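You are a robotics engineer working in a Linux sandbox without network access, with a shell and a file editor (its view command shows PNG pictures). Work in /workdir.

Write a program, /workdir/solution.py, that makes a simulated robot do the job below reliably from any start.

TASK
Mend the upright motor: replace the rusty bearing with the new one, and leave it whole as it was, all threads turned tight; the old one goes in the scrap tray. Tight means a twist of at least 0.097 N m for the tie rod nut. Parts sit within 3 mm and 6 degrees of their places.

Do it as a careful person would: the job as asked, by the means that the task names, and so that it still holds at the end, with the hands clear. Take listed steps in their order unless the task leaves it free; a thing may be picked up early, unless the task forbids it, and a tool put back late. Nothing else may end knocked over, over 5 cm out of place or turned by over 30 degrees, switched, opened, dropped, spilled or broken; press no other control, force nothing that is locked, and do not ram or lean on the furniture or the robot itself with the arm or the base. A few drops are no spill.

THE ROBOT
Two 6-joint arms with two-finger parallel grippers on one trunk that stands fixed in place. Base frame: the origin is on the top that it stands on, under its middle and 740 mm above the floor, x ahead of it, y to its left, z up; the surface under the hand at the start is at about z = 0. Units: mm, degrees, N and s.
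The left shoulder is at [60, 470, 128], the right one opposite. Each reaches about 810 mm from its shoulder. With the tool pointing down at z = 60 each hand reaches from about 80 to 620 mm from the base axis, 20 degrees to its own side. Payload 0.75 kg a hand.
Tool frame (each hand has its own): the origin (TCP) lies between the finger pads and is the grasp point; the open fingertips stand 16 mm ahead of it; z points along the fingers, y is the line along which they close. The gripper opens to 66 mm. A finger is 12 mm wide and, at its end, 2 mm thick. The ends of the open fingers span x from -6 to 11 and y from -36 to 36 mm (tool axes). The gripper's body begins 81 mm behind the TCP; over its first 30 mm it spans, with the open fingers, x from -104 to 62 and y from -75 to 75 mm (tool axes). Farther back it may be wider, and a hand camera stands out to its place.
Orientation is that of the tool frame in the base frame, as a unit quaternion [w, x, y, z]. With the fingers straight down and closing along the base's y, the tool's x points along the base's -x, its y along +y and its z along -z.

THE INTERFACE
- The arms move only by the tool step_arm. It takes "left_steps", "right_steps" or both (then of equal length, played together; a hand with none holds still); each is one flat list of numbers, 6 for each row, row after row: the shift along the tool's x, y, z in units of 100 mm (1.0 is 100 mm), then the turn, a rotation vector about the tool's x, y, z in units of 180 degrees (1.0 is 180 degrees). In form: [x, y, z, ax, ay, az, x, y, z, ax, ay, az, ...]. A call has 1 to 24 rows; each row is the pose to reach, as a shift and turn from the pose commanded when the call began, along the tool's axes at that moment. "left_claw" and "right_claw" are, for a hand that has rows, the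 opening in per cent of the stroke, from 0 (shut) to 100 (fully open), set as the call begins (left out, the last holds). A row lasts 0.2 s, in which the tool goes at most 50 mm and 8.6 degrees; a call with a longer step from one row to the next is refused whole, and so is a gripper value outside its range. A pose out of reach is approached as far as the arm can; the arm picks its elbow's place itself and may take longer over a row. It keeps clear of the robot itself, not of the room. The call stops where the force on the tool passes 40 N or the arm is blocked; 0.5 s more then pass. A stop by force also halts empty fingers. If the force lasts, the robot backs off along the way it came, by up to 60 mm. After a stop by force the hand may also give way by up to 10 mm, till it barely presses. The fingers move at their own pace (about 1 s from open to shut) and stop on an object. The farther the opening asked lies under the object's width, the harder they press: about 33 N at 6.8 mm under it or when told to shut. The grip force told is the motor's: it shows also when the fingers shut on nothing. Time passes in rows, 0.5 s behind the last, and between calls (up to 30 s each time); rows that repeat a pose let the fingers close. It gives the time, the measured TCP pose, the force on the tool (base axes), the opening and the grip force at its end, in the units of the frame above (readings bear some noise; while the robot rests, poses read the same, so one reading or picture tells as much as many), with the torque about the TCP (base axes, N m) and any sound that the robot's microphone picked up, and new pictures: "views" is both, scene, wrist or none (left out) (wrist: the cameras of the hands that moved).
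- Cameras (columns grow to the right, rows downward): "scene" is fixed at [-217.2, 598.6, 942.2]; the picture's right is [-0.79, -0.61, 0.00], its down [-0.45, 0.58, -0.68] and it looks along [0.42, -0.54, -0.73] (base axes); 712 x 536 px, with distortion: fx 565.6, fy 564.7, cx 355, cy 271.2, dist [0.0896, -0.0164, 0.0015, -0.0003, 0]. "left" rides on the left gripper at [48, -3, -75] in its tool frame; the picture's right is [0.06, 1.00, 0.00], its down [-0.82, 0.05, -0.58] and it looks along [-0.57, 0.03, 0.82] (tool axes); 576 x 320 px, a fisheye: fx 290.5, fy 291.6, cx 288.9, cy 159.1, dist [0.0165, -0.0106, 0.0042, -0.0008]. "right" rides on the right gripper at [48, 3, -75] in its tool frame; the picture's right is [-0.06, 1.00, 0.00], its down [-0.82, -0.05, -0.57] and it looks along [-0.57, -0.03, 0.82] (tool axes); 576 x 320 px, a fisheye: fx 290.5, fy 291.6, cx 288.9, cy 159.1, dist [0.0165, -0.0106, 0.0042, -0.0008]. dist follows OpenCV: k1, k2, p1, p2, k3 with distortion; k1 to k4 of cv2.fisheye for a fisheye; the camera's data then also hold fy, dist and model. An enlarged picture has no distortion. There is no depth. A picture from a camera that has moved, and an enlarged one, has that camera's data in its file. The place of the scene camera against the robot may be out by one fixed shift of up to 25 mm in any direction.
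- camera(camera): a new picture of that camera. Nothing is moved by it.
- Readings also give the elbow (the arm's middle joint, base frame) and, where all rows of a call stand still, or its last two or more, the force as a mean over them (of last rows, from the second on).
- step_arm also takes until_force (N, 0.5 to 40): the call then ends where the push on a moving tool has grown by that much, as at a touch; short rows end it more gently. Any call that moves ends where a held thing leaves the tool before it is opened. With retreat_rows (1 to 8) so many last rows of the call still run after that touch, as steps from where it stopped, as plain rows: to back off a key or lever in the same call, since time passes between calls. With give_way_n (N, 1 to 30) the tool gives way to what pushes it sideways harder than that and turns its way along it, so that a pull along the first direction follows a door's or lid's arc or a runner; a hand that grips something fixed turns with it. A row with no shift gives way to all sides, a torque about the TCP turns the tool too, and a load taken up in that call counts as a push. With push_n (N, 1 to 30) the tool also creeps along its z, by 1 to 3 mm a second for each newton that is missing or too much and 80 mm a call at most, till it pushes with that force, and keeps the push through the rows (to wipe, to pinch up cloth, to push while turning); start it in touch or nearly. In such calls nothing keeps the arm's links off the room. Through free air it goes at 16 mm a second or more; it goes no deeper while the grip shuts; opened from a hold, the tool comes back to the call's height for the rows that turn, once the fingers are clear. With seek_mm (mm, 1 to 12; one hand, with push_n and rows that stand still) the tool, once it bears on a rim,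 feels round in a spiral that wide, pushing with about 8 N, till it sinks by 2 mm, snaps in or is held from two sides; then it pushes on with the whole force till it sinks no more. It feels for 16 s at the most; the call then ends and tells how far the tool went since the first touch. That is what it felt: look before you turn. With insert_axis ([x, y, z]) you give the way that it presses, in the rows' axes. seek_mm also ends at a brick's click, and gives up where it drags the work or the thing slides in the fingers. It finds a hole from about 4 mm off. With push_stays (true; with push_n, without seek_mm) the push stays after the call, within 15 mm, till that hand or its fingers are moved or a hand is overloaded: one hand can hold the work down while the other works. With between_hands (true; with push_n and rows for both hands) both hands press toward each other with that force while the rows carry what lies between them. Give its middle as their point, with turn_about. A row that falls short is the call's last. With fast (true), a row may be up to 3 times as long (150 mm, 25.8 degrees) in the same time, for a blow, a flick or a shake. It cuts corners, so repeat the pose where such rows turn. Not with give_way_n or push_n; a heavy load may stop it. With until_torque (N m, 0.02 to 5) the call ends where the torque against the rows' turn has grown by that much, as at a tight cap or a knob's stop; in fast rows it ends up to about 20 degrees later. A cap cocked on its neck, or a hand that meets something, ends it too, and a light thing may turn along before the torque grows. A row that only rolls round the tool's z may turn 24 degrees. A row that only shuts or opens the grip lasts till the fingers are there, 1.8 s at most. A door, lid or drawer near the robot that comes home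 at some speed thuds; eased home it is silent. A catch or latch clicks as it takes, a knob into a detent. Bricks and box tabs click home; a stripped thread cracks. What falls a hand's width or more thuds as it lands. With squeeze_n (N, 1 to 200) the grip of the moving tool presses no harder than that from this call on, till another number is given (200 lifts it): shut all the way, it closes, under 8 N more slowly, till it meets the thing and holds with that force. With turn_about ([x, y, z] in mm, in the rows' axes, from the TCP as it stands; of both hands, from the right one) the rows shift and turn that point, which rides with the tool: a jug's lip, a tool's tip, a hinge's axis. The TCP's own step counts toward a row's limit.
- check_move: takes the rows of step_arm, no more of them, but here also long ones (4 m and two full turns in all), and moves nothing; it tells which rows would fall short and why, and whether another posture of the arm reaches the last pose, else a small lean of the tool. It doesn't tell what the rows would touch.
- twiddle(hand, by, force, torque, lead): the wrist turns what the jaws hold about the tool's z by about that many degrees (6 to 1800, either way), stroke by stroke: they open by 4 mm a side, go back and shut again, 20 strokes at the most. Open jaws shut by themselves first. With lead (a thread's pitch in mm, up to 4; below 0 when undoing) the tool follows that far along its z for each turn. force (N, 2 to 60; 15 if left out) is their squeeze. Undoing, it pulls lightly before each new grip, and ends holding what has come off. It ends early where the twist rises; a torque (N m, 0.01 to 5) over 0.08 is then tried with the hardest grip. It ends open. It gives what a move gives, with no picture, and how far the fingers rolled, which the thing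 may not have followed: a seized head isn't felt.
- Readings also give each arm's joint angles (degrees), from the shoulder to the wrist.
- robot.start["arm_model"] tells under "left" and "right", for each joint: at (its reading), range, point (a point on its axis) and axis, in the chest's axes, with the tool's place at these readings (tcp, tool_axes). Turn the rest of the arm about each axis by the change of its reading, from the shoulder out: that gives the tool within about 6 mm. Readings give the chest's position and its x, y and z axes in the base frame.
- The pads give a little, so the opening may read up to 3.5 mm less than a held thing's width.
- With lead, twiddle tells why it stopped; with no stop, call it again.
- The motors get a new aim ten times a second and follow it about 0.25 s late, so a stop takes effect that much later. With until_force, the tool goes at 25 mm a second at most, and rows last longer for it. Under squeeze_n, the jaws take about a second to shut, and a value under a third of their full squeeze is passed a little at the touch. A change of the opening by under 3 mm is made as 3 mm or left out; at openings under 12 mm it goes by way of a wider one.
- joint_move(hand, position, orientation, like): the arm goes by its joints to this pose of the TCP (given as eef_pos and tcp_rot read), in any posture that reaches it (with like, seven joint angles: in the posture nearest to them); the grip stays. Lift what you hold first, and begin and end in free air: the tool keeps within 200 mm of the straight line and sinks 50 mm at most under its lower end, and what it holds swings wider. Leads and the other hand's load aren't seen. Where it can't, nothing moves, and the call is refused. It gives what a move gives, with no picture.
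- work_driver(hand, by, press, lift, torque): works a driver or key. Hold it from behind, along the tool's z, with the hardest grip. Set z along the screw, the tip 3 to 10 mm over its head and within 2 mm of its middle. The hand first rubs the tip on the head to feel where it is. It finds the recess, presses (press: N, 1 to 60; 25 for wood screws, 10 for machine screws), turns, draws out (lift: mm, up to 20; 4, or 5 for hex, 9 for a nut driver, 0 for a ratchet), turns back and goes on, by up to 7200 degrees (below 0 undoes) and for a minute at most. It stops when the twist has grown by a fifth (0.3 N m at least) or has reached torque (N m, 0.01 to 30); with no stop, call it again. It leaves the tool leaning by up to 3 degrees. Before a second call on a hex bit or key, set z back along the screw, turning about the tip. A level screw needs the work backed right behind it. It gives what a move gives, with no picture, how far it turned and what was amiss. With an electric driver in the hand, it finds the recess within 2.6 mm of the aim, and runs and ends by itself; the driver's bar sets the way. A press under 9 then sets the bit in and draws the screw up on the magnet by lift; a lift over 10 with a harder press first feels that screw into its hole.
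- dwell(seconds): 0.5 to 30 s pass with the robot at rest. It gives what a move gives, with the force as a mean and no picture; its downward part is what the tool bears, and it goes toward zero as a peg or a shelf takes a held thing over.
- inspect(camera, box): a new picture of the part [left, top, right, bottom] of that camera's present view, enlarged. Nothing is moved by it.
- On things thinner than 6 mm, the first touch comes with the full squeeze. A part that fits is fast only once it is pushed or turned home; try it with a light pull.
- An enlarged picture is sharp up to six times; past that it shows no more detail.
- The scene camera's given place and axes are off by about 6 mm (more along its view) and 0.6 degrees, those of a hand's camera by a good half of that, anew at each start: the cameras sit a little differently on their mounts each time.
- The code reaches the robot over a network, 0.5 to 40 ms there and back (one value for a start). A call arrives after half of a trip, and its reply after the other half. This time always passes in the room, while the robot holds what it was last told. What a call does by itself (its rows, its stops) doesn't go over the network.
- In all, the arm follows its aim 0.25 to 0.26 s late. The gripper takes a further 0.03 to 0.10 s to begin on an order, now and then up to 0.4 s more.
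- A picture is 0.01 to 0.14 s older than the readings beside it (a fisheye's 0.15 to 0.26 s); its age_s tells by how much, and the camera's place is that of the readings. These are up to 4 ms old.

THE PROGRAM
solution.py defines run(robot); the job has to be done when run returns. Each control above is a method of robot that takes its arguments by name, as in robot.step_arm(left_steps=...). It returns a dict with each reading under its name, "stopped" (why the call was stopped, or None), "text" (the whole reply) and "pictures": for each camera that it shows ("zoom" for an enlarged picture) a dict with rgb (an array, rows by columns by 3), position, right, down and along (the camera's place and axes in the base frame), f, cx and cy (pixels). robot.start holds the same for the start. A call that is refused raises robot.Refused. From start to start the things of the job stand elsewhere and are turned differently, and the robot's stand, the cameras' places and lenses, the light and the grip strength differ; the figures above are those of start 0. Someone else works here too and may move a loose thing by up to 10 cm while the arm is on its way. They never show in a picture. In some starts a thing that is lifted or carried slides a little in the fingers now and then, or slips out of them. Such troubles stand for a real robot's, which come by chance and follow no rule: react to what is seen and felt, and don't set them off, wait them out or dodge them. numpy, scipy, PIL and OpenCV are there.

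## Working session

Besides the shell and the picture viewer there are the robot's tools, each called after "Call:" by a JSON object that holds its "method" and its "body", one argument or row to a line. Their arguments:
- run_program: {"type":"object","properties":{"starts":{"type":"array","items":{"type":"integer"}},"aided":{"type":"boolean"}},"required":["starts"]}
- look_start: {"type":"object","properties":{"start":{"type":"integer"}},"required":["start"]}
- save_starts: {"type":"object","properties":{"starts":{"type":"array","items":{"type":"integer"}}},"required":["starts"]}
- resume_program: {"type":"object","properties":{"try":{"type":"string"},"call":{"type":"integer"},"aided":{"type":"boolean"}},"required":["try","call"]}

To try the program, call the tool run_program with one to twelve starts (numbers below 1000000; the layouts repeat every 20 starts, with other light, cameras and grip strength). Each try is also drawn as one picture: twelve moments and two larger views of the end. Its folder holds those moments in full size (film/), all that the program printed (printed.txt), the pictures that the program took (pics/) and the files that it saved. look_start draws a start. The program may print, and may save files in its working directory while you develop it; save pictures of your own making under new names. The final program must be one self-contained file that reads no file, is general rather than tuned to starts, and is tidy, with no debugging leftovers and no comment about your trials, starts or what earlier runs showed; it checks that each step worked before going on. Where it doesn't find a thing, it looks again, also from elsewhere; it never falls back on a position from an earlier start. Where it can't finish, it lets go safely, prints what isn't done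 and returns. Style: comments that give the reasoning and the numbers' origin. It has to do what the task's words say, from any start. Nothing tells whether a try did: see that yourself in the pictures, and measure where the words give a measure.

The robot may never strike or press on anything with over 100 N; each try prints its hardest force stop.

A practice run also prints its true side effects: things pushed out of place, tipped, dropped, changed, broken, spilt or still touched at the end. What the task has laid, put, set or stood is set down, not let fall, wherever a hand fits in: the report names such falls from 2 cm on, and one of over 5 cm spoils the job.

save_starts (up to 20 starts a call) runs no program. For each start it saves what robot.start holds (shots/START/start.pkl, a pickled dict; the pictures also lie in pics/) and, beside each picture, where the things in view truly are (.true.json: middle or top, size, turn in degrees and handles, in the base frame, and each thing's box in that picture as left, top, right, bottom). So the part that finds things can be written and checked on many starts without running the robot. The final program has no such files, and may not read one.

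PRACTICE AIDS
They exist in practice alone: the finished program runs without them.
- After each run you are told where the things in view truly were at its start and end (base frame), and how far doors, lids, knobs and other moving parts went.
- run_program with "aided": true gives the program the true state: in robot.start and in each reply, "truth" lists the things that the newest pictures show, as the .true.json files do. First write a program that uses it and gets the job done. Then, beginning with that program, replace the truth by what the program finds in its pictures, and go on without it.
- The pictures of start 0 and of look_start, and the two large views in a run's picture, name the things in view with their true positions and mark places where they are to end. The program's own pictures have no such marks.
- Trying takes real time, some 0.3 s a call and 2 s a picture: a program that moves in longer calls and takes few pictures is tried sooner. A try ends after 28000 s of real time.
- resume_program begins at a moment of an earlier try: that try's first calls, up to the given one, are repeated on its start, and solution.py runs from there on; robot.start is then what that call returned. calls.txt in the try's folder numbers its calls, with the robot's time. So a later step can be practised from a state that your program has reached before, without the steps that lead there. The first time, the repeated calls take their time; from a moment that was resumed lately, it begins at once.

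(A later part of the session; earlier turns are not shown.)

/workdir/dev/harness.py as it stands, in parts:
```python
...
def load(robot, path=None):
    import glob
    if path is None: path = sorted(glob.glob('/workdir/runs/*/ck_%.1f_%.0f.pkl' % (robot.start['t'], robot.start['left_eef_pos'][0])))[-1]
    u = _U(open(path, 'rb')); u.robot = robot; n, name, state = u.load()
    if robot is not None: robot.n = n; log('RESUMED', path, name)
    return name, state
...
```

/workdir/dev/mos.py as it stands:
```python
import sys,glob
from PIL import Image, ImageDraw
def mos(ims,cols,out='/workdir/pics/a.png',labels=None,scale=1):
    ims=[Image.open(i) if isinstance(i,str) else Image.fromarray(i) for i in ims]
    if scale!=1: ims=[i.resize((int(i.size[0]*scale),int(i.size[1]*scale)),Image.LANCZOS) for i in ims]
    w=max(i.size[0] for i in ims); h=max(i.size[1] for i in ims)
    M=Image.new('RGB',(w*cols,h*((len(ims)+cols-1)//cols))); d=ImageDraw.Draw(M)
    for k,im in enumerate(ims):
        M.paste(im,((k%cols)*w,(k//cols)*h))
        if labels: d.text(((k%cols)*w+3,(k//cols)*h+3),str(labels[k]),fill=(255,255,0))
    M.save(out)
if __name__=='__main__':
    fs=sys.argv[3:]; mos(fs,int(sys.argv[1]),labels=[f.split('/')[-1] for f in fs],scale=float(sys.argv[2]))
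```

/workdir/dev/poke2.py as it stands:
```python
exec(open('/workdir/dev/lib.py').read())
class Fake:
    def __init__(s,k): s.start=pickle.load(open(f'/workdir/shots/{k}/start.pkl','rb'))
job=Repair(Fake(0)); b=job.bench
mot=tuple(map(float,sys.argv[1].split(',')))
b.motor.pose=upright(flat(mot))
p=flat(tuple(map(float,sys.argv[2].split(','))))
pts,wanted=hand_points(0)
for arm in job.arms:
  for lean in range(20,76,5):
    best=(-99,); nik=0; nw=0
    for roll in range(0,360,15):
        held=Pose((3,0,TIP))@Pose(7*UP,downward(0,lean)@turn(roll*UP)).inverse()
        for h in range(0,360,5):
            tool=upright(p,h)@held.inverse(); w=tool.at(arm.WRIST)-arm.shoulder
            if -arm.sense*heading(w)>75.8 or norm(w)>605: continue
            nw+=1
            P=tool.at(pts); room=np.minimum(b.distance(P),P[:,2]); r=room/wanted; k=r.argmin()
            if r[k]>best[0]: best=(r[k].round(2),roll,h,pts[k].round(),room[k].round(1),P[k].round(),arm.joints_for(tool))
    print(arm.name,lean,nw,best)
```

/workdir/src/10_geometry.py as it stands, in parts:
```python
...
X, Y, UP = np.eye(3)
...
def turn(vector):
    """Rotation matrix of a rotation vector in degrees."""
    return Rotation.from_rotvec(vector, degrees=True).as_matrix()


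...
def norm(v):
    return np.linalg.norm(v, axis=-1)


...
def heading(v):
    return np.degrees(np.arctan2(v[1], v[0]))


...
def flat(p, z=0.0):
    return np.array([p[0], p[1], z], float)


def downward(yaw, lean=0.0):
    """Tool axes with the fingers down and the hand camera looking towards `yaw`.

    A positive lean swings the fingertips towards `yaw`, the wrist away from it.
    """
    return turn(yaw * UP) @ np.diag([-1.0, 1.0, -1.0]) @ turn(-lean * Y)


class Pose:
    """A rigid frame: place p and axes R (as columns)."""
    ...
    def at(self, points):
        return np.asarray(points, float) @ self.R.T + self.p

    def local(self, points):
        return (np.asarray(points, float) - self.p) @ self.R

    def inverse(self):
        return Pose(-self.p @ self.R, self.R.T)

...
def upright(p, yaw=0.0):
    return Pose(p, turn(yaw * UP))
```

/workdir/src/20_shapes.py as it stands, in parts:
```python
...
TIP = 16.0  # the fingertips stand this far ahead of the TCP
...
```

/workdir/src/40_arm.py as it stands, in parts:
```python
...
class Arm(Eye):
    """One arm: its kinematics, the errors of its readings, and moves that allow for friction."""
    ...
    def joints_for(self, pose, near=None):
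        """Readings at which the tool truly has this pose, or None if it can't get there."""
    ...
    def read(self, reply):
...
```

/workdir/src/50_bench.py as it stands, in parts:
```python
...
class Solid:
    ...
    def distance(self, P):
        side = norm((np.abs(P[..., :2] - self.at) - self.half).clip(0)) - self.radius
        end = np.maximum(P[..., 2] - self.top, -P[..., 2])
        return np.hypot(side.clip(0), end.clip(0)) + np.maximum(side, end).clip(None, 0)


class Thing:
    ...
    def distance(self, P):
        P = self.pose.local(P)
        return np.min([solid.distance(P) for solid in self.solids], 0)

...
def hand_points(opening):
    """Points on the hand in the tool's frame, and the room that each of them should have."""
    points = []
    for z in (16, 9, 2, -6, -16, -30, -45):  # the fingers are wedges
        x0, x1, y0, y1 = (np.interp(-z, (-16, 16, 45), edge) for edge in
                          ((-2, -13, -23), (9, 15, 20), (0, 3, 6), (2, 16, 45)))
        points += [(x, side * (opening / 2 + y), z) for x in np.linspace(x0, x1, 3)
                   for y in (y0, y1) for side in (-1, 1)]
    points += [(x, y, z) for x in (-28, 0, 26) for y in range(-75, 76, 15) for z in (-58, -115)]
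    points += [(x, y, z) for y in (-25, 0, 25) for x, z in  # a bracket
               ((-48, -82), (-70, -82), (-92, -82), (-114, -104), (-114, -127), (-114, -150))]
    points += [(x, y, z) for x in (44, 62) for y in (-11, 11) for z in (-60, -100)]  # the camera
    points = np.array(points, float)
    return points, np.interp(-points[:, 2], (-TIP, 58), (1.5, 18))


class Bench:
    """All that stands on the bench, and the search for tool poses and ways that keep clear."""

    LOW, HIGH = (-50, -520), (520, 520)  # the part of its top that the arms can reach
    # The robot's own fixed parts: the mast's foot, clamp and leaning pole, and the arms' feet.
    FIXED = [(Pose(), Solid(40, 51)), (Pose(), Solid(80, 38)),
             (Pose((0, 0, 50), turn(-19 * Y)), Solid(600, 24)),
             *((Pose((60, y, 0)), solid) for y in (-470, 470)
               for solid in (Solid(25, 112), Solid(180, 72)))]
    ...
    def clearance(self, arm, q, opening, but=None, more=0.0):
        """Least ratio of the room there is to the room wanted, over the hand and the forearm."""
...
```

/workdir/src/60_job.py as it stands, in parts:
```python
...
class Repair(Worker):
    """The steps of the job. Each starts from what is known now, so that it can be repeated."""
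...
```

View /workdir/pics/a.png

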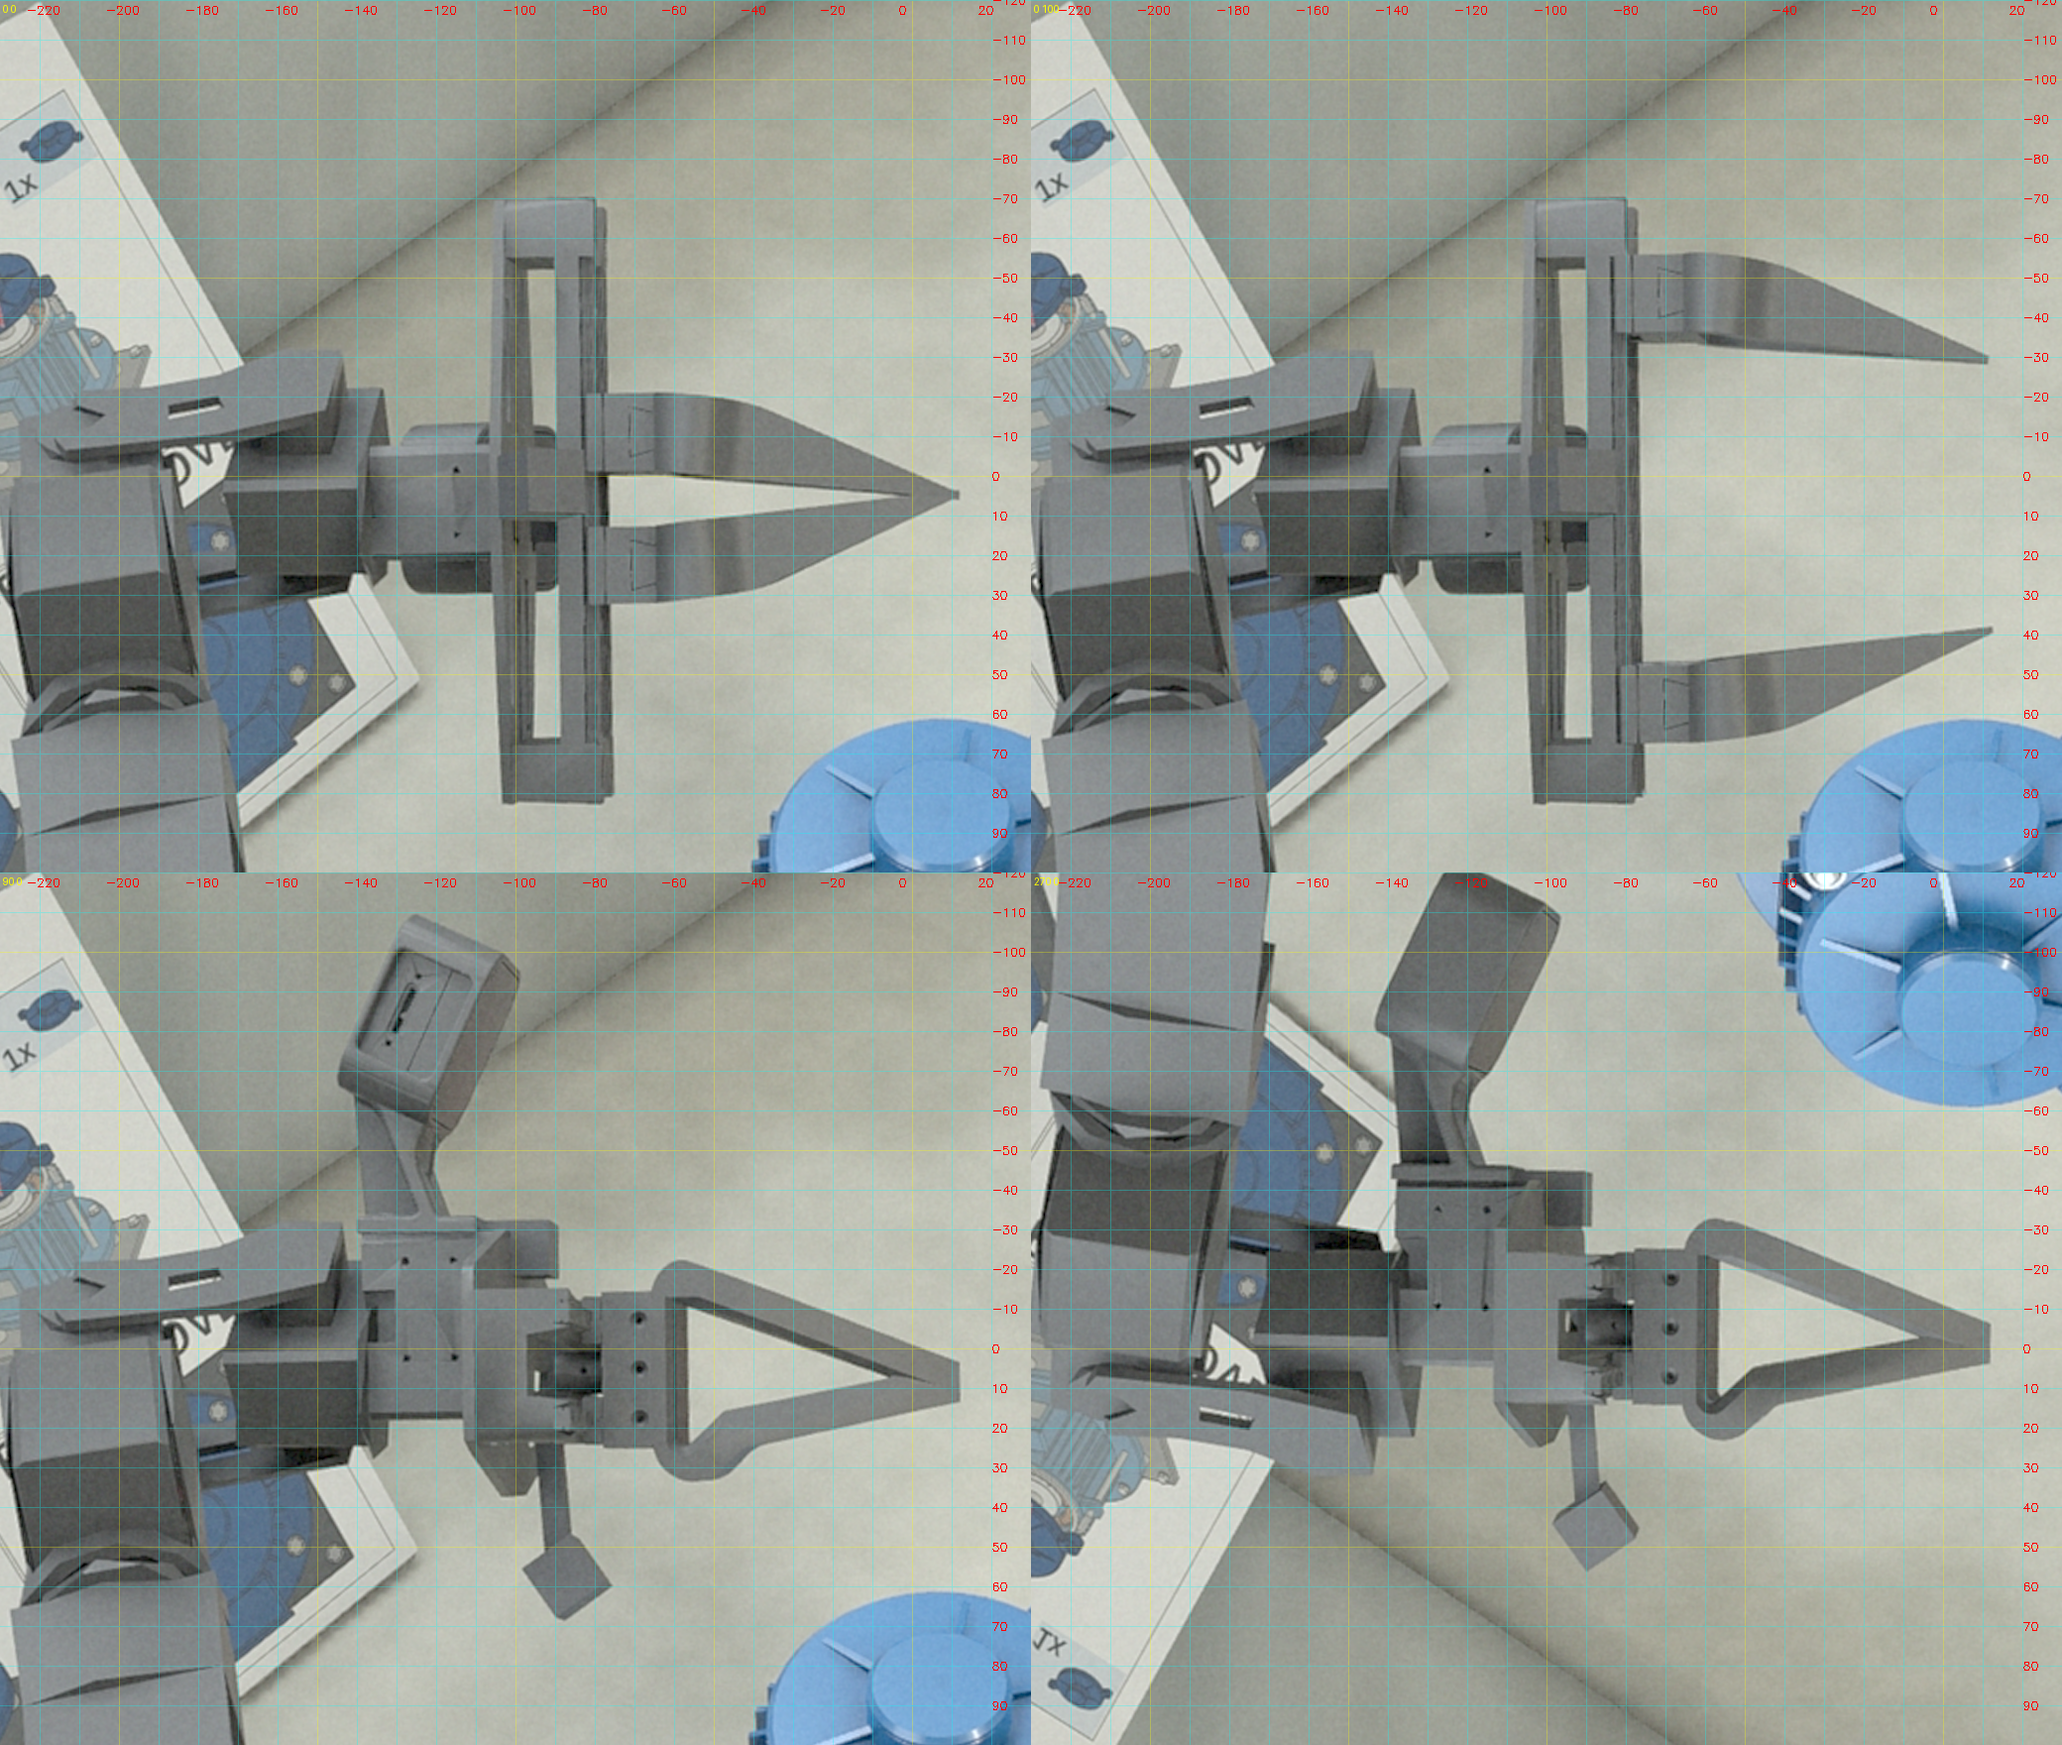

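```bash
cd /workdir; cp -r src src_031; python3 - <<'E'
import re
p='src/50_bench.py'; s=open(p).read()
a=s.index('    points = []\n    for z in (16, 9, 2'); b=s.index('class Bench:')
s=s[:a]+'''    points = []
    for z in (16, 9, 2, -6, -16, -28, -40, -54, -70):  # the fingers are wedges
        x0, x1, y0, y1 = (np.interp(-z, (-16, 16, 40, 54, 70), edge) for edge in (
            (-2, -13, -22, -28, -20), (9, 15, 20, 28, 20), (0, 3, 5, 6, 6), (2, 16, 25, 27, 27)))
        points += [(x, side * (opening / 2 + y), z) for x in np.linspace(x0, x1, 3)
                   for y in (y0, y1) for side in (-1, 1)]
    points += [(x, y, z) for x in (-18, 0, 18) for y in range(-76, 77, 19) for z in (-72, -101)]
    points += [(x, y, z) for y in (-21, 0, 21) for x, z in  # the rail; a bracket on its back
               ((-38, -85), (-63, -110), (-82, -103), (-101, -94), (-115, -122), (-94, -131))]
    points += [(x, y, z) for y in (-11, 11) for x, z in ((52, -72), (62, -84), (52, -95))]  # camera
    points = np.array(points, float)
    return points, np.interp(-points[:, 2], (-TIP, 72), (1.5, 18))


'''+s[b:]
open(p,'w').write(s)
E
python3 dev/poke2.py 200,100 82,72; echo; python3 dev/poke2.py 200,-100 52,-149
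```

```text
left 20 7 (np.float64(-1.95), 210, 195, array([ -82.,   21., -103.]), np.float64(-35.1), array([204.,  80.,  90.]), array([ 75.79,  19.07, 108.62,  24.82,  54.71,  45.83]))
left 25 321 (np.float64(-0.8), 90, 225, array([ 52., -11., -95.]), np.float64(-14.4), array([157.,  78., 103.]), None)
left 30 432 (np.float64(-0.84), 105, 235, array([ 52., -11., -95.]), np.float64(-15.2), array([154.,  87., 104.]), array([ 75.1 ,  10.44, 126.41,  46.96,  31.52, 166.77]))
left 35 498 (np.float64(-0.74), 330, 145, array([  18.,  -57., -101.]), np.float64(-13.3), array([159.,  87., 112.]), array([  75.57,   36.06,   84.03,   21.87,   88.06, -115.77]))
left 40 545 (np.float64(-0.66), 315, 140, array([ 62., -11., -84.]), np.float64(-12.0), array([183.,  52.,  62.]), array([  75.57,   40.57,   78.06,   22.01,   95.28, -104.2 ]))
left 45 576 (np.float64(-0.67), 45, 250, array([ 18.,  76., -72.]), np.float64(-12.1), array([153.,  80., 100.]), None)
left 50 600 (np.float64(-0.48), 60, 255, array([ 62., -11., -84.]), np.float64(-8.6), array([152., 158.,  41.]), array([ 75.46,   9.74, 143.06, 128.41,  28.75, 147.81]))
left 55 614 (np.float64(-0.54), 60, 255, array([ 52.,  11., -72.]), np.float64(-9.8), array([149., 138.,  45.]), array([ 74.08,  12.11, 145.26, 135.52,  36.84, 139.14]))
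left 60 637 (np.float64(-0.82), 90, 255, array([-18., -76., -72.]), np.float64(-14.8), array([ 91., 188., -15.]), array([ 72.75,  15.51, 147.15, 140.03,  45.91, 102.7 ]))
left 65 648 (np.float64(-0.78), 45, 260, array([ 18., -76., -72.]), np.float64(-14.1), array([ 58., 185., -14.]), array([ 75.42,  18.46, 149.72, 152.4 ,  54.33, 140.94]))
left 70 648 (np.float64(-0.94), 30, 260, array([ 18.,  76., -72.]), np.float64(-16.9), array([167., 132.,  61.]), array([ 74.42,  22.92, 150.38, 153.19,  63.94, 153.15]))
left 75 653 (np.float64(-1.21), 30, 130, array([ 62., -11., -84.]), np.float64(-21.8), array([138., -26., -22.]), None)
right 20 0 (-99,)
right 25 0 (-99,)
right 30 0 (-99,)
right 35 244 (np.float64(-0.74), 330, 145, array([  18.,  -57., -101.]), np.float64(-13.3), array([159.,  87., 112.]), array([  75.63,   36.37,   83.45,   41.29,   54.34, -122.48]))
right 40 327 (np.float64(-0.4), 315, 135, array([ 18., -76., -72.]), np.float64(-7.1), array([144., 101., 102.]), array([  75.19,   33.12,   92.14,   51.66,   45.04, -139.61]))
right 45 344 (np.float64(0.0), 300, 125, array([ 18., -76., -72.]), np.float64(0.0), array([136.,  84., 110.]), array([  75.64,   30.34,  100.54,   66.48,   35.77, -161.32]))
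right 50 360 (np.float64(0.18), 255, 120, array([-18.,  76., -72.]), np.float64(3.2), array([141., -31.,   3.]), array([ 75.56,  29.62, 106.  ,  83.81,  32.62, 140.09]))
right 55 359 (np.float64(-0.14), 300, 120, array([ 18.,  76., -72.]), np.float64(-2.6), array([117., -39.,  -3.]), None)
right 60 360 (np.float64(-0.16), 330, 115, array([ 18., -76., -72.]), np.float64(-3.0), array([175.,  45.,  73.]), array([  75.16,   30.66,  112.01,  112.12,   36.75, -169.61]))
right 65 367 (np.float64(-0.11), 330, 115, array([ 62.,  11., -84.]), np.float64(-2.0), array([149., -23.,  -2.]), None)
right 70 371 (np.float64(-0.67), 330, 120, array([ 62.,  11., -84.]), np.float64(-12.0), array([156., -16., -12.]), None)
right 75 360 (np.float64(-1.21), 30, 110, array([ 62., -11., -84.]), np.float64(-21.8), array([101., -39., -22.]), array([  74.79,   36.46,  117.05,  136.66,   54.26, -131.57]))

left 20 0 (-99,)
left 25 0 (-99,)
left 30 0 (-99,)
left 35 0 (-99,)
left 40 0 (-99,)
left 45 0 (-99,)
left 50 82 (np.float64(-1.23), 315, 195, array([  18.,   76., -101.]), np.float64(-22.1), array([ 190., -157.,   33.]), None)
left 55 131 (np.float64(-1.31), 30, 195, array([ 52., -11., -95.]), np.float64(-23.6), array([ 170., -133.,   31.]), None)
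left 60 160 (np.float64(-1.11), 0, 195, array([ 52., -11., -95.]), np.float64(-20.1), array([ 166., -107.,   20.]), None)
left 65 177 (np.float64(-1.04), 0, 195, array([  18.,    0., -101.]), np.float64(-18.8), array([ 161., -120.,   43.]), None)
left 70 192 (np.float64(-1.2), 30, 215, array([  18.,  -19., -101.]), np.float64(-21.6), array([143., -74.,  26.]), array([  72.7 ,   54.54,   70.07,   82.38,   64.53, -149.78]))
left 75 197 (np.float64(-1.34), 0, 210, array([ 62., -11., -84.]), np.float64(-24.1), array([143., -84., -24.]), array([  71.57,   60.05,   62.3 ,   83.03,   72.39, -119.78]))
right 20 0 (-99,)
right 25 174 (np.float64(0.39), 315, 155, array([ 62., -11., -84.]), np.float64(7.0), array([ 139., -135.,   83.]), array([  75.66,    4.86,  131.9 ,   36.34,   44.42, -151.03]))
right 30 351 (np.float64(1.1), 300, 135, array([ 62., -11., -84.]), np.float64(19.7), array([ 140., -157.,   84.]), array([  74.98,    0.68,  140.22,   50.84,   33.9 , -161.91]))
right 35 440 (np.float64(1.42), 285, 125, array([ 62.,  11., -84.]), np.float64(25.6), array([ 141., -182.,   74.]), None)
right 40 495 (np.float64(1.68), 225, 115, array([-18.,  76., -72.]), np.float64(30.3), array([ 133., -231.,   30.]), array([ 75.67,  -2.18, 151.96,  96.29,  24.18,  95.97]))
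right 45 538 (np.float64(1.15), 225, 120, array([-18.,  76., -72.]), np.float64(20.7), array([ 141., -225.,   21.]), array([ 70.21,   1.06, 152.61, 100.11,  33.26,  83.03]))
right 50 558 (np.float64(1.36), 330, 115, array([ 18.,  76., -72.]), np.float64(24.5), array([  41., -264.,   25.]), None)
right 55 587 (np.float64(0.89), 0, 110, array([ 62., -11., -84.]), np.float64(16.0), array([ 102., -254.,   16.]), array([  71.7 ,    4.71,  159.62,  132.42,   43.41, -165.96]))
right 60 600 (np.float64(0.38), 330, 130, array([ 18.,  76., -72.]), np.float64(6.8), array([  73., -264.,    7.]), array([ 58.27,  13.46, 150.79,  98.7 ,  56.25, 167.99]))
right 65 608 (np.float64(-0.11), 30, 105, array([ 62., -11., -84.]), np.float64(-2.0), array([  62., -265.,   -2.]), array([  71.86,   15.75,  163.88,  146.75,   64.65, -149.82]))
right 70 618 (np.float64(-0.67), 330, 145, array([ 62.,  11., -84.]), np.float64(-12.0), array([ 156., -198.,  -12.]), array([ 52.52,  25.31, 140.23,  82.44,  71.23, 165.22]))
right 75 634 (np.float64(-1.21), 30, 100, array([ 62., -11., -84.]), np.float64(-21.8), array([  52., -262.,  -22.]), array([ 75.73,  31.64, 165.36, -23.41, -90.52,  23.05]))
```

```bash
cd /workdir; cat > dev/poke3.py <<'E'
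exec(open('/workdir/dev/lib.py').read())
class Fake:
    def __init__(s,k): s.start=pickle.load(open(f'/workdir/shots/{k}/start.pkl','rb'))
job=Repair(Fake(0)); b=job.bench
b.motor.pose=upright(flat(tuple(map(float,sys.argv[1].split(',')))))
def best_poke(p,opening):
    pts,wanted=hand_points(opening); out=[]
    for lean in np.arange(24,66,3):
        for roll in range(0,360,10):
            R=downward(0,lean)@turn(roll*UP); side=-np.sign(R[2,1]) or 1
            held=Pose((3,side*opening/2,TIP))@Pose((3,0,8.5),R).inverse(); inv=held.inverse()
            hs=np.arange(0,360,3.); Q=turn(hs[:,None]*UP); local=inv.at(pts)
            if local[:,2].min()<2: continue
            W=Q@inv.at(Arm.WRIST)+p
            for arm in job.arms:
                w=W-arm.shoulder; ok=(-arm.sense*heading(w.T)<75.9)&(norm(w)<605)
                if not ok.any(): continue
                P=np.einsum('hij,nj->hni',Q[ok],local)+p; room=np.minimum(b.distance(P),P[...,2]); r=(room/wanted).min(1); k=r.argmax()
                if r[k]>0: out.append((r[k],arm,lean,roll,hs[ok][k],upright(p,hs[ok][k])@inv))
    for r,arm,lean,roll,h,tool in sorted(out,key=lambda o:-o[0]):
        q=arm.joints_for(tool)
        if q is not None and b.clearance(arm,q,opening)>r-.2: return '%.2f %s lean%d roll%d h%d %s'%(r,arm.name[0],lean,roll,h,q.round())
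for p in sys.argv[2:]:
    p=flat(tuple(map(float,p.split(','))))
    print(p[:2],' | '.join(str(best_poke(p,o)) for o in (0,40,66)),flush=True)
E
(python3 dev/poke3.py 200,100 82,72 85,51 65,72 95,80 > /tmp/a.txt &  python3 dev/poke3.py 200,100 60,100 85,105 40,100 70,130 > /tmp/b.txt; wait); cat /tmp/a.txt /tmp/b.txt
```

```text
[82. 72.] 0.16 r lean51 roll250 h120 [ 76.  30. 106.  86.  33. 133.] | 0.27 r lean57 roll260 h120 [ 76.  30. 107.  96.  36. 135.] | 0.06 r lean63 roll250 h120 [ 76.  29. 110. 107.  40. 115.]
[85. 51.] 0.84 r lean45 roll250 h120 [ 76.  26. 108.  73.  31. 145.] | 0.66 r lean51 roll250 h123 [ 75.  27. 108.  83.  35. 135.] | 0.58 r lean51 roll250 h126 [ 76.  26. 106.  78.  38. 138.]
[65. 72.] 0.04 r lean51 roll260 h129 [ 76.  32. 102.  78.  40. 145.] | 0.22 r lean60 roll270 h126 [ 75.  32. 105.  95.  42. 142.] | 0.22 r lean60 roll260 h129 [ 76.  31. 104.  91.  44. 135.]
[95. 80.] None | None | None
[ 60. 100.] 0.16 l lean51 roll100 h249 [ 75.   8. 148. 125.  34. 106.] | 0.27 l lean57 roll90 h249 [ 75.   8. 148. 129.  39. 112.] | 0.53 l lean63 roll90 h252 [ 76.   8. 151. 139.  46. 105.]
[ 85. 105.] 0.17 l lean48 roll110 h258 [ 75.   5. 149. 132.  27.  96.] | 0.35 l lean57 roll110 h258 [ 76.   7. 152. 143.  38.  85.] | 0.25 l lean57 roll100 h255 [ 74.   5. 149. 134.  36. 102.]
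[ 40. 100.] 0.22 l lean51 roll70 h240 [ 75.   9. 146. 112.  36. 141.] | 0.27 l lean54 roll60 h243 [ 76.   8. 145. 117.  37. 150.] | 0.36 l lean60 roll130 h237 [ 76.   9. 149. 119.  47.  72.]
[ 70. 130.] 1.18 l lean42 roll110 h252 [ 76.   0. 150. 109.  22. 115.] | 1.13 l lean48 roll100 h249 [ 75.   0. 150. 113.  29. 118.] | 1.15 l lean54 roll120 h249 [ 76.   1. 153. 126.  35.  86.]
```

```bash
cd /workdir; ls runs/031_start4/v0[0-2]*.jpg | head -30; python3 dev/mos.py 3 1.1 $(ls runs/031_start4/v0[0-2]*fix.jpg | head -9)
```

```text
runs/031_start4/v001_wide.jpg
runs/031_start4/v002_motor.jpg
runs/031_start4/v003_wide.jpg
runs/031_start4/v004_motor.jpg
runs/031_start4/v005_fix.jpg
runs/031_start4/v006_fix.jpg
runs/031_start4/v007_fix.jpg
runs/031_start4/v008_fix.jpg
runs/031_start4/v009_fix.jpg
runs/031_start4/v010_wide.jpg
runs/031_start4/v011_motor.jpg
runs/031_start4/v012_fix.jpg
runs/031_start4/v013_fix.jpg
runs/031_start4/v014_fix.jpg
runs/031_start4/v015_wide.jpg
runs/031_start4/v016_scrap_tray.jpg
runs/031_start4/v017_wide.jpg
runs/031_start4/v018_scrap_tray.jpg
runs/031_start4/v019_wide.jpg
runs/031_start4/v020_new_bearing.jpg
runs/031_start4/v021_new_bearing.jpg
runs/031_start4/v022_new_bearing.jpg
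runs/031_start4/v023_new_bearing.jpg
runs/031_start4/v024_wide.jpg
runs/031_start4/v025_new_bearing.jpg
runs/031_start4/v026_bare.jpg
runs/031_start4/v027_bare.jpg
runs/031_start4/v028_fix.jpg
runs/031_start4/v029_first_nut.jpg
```

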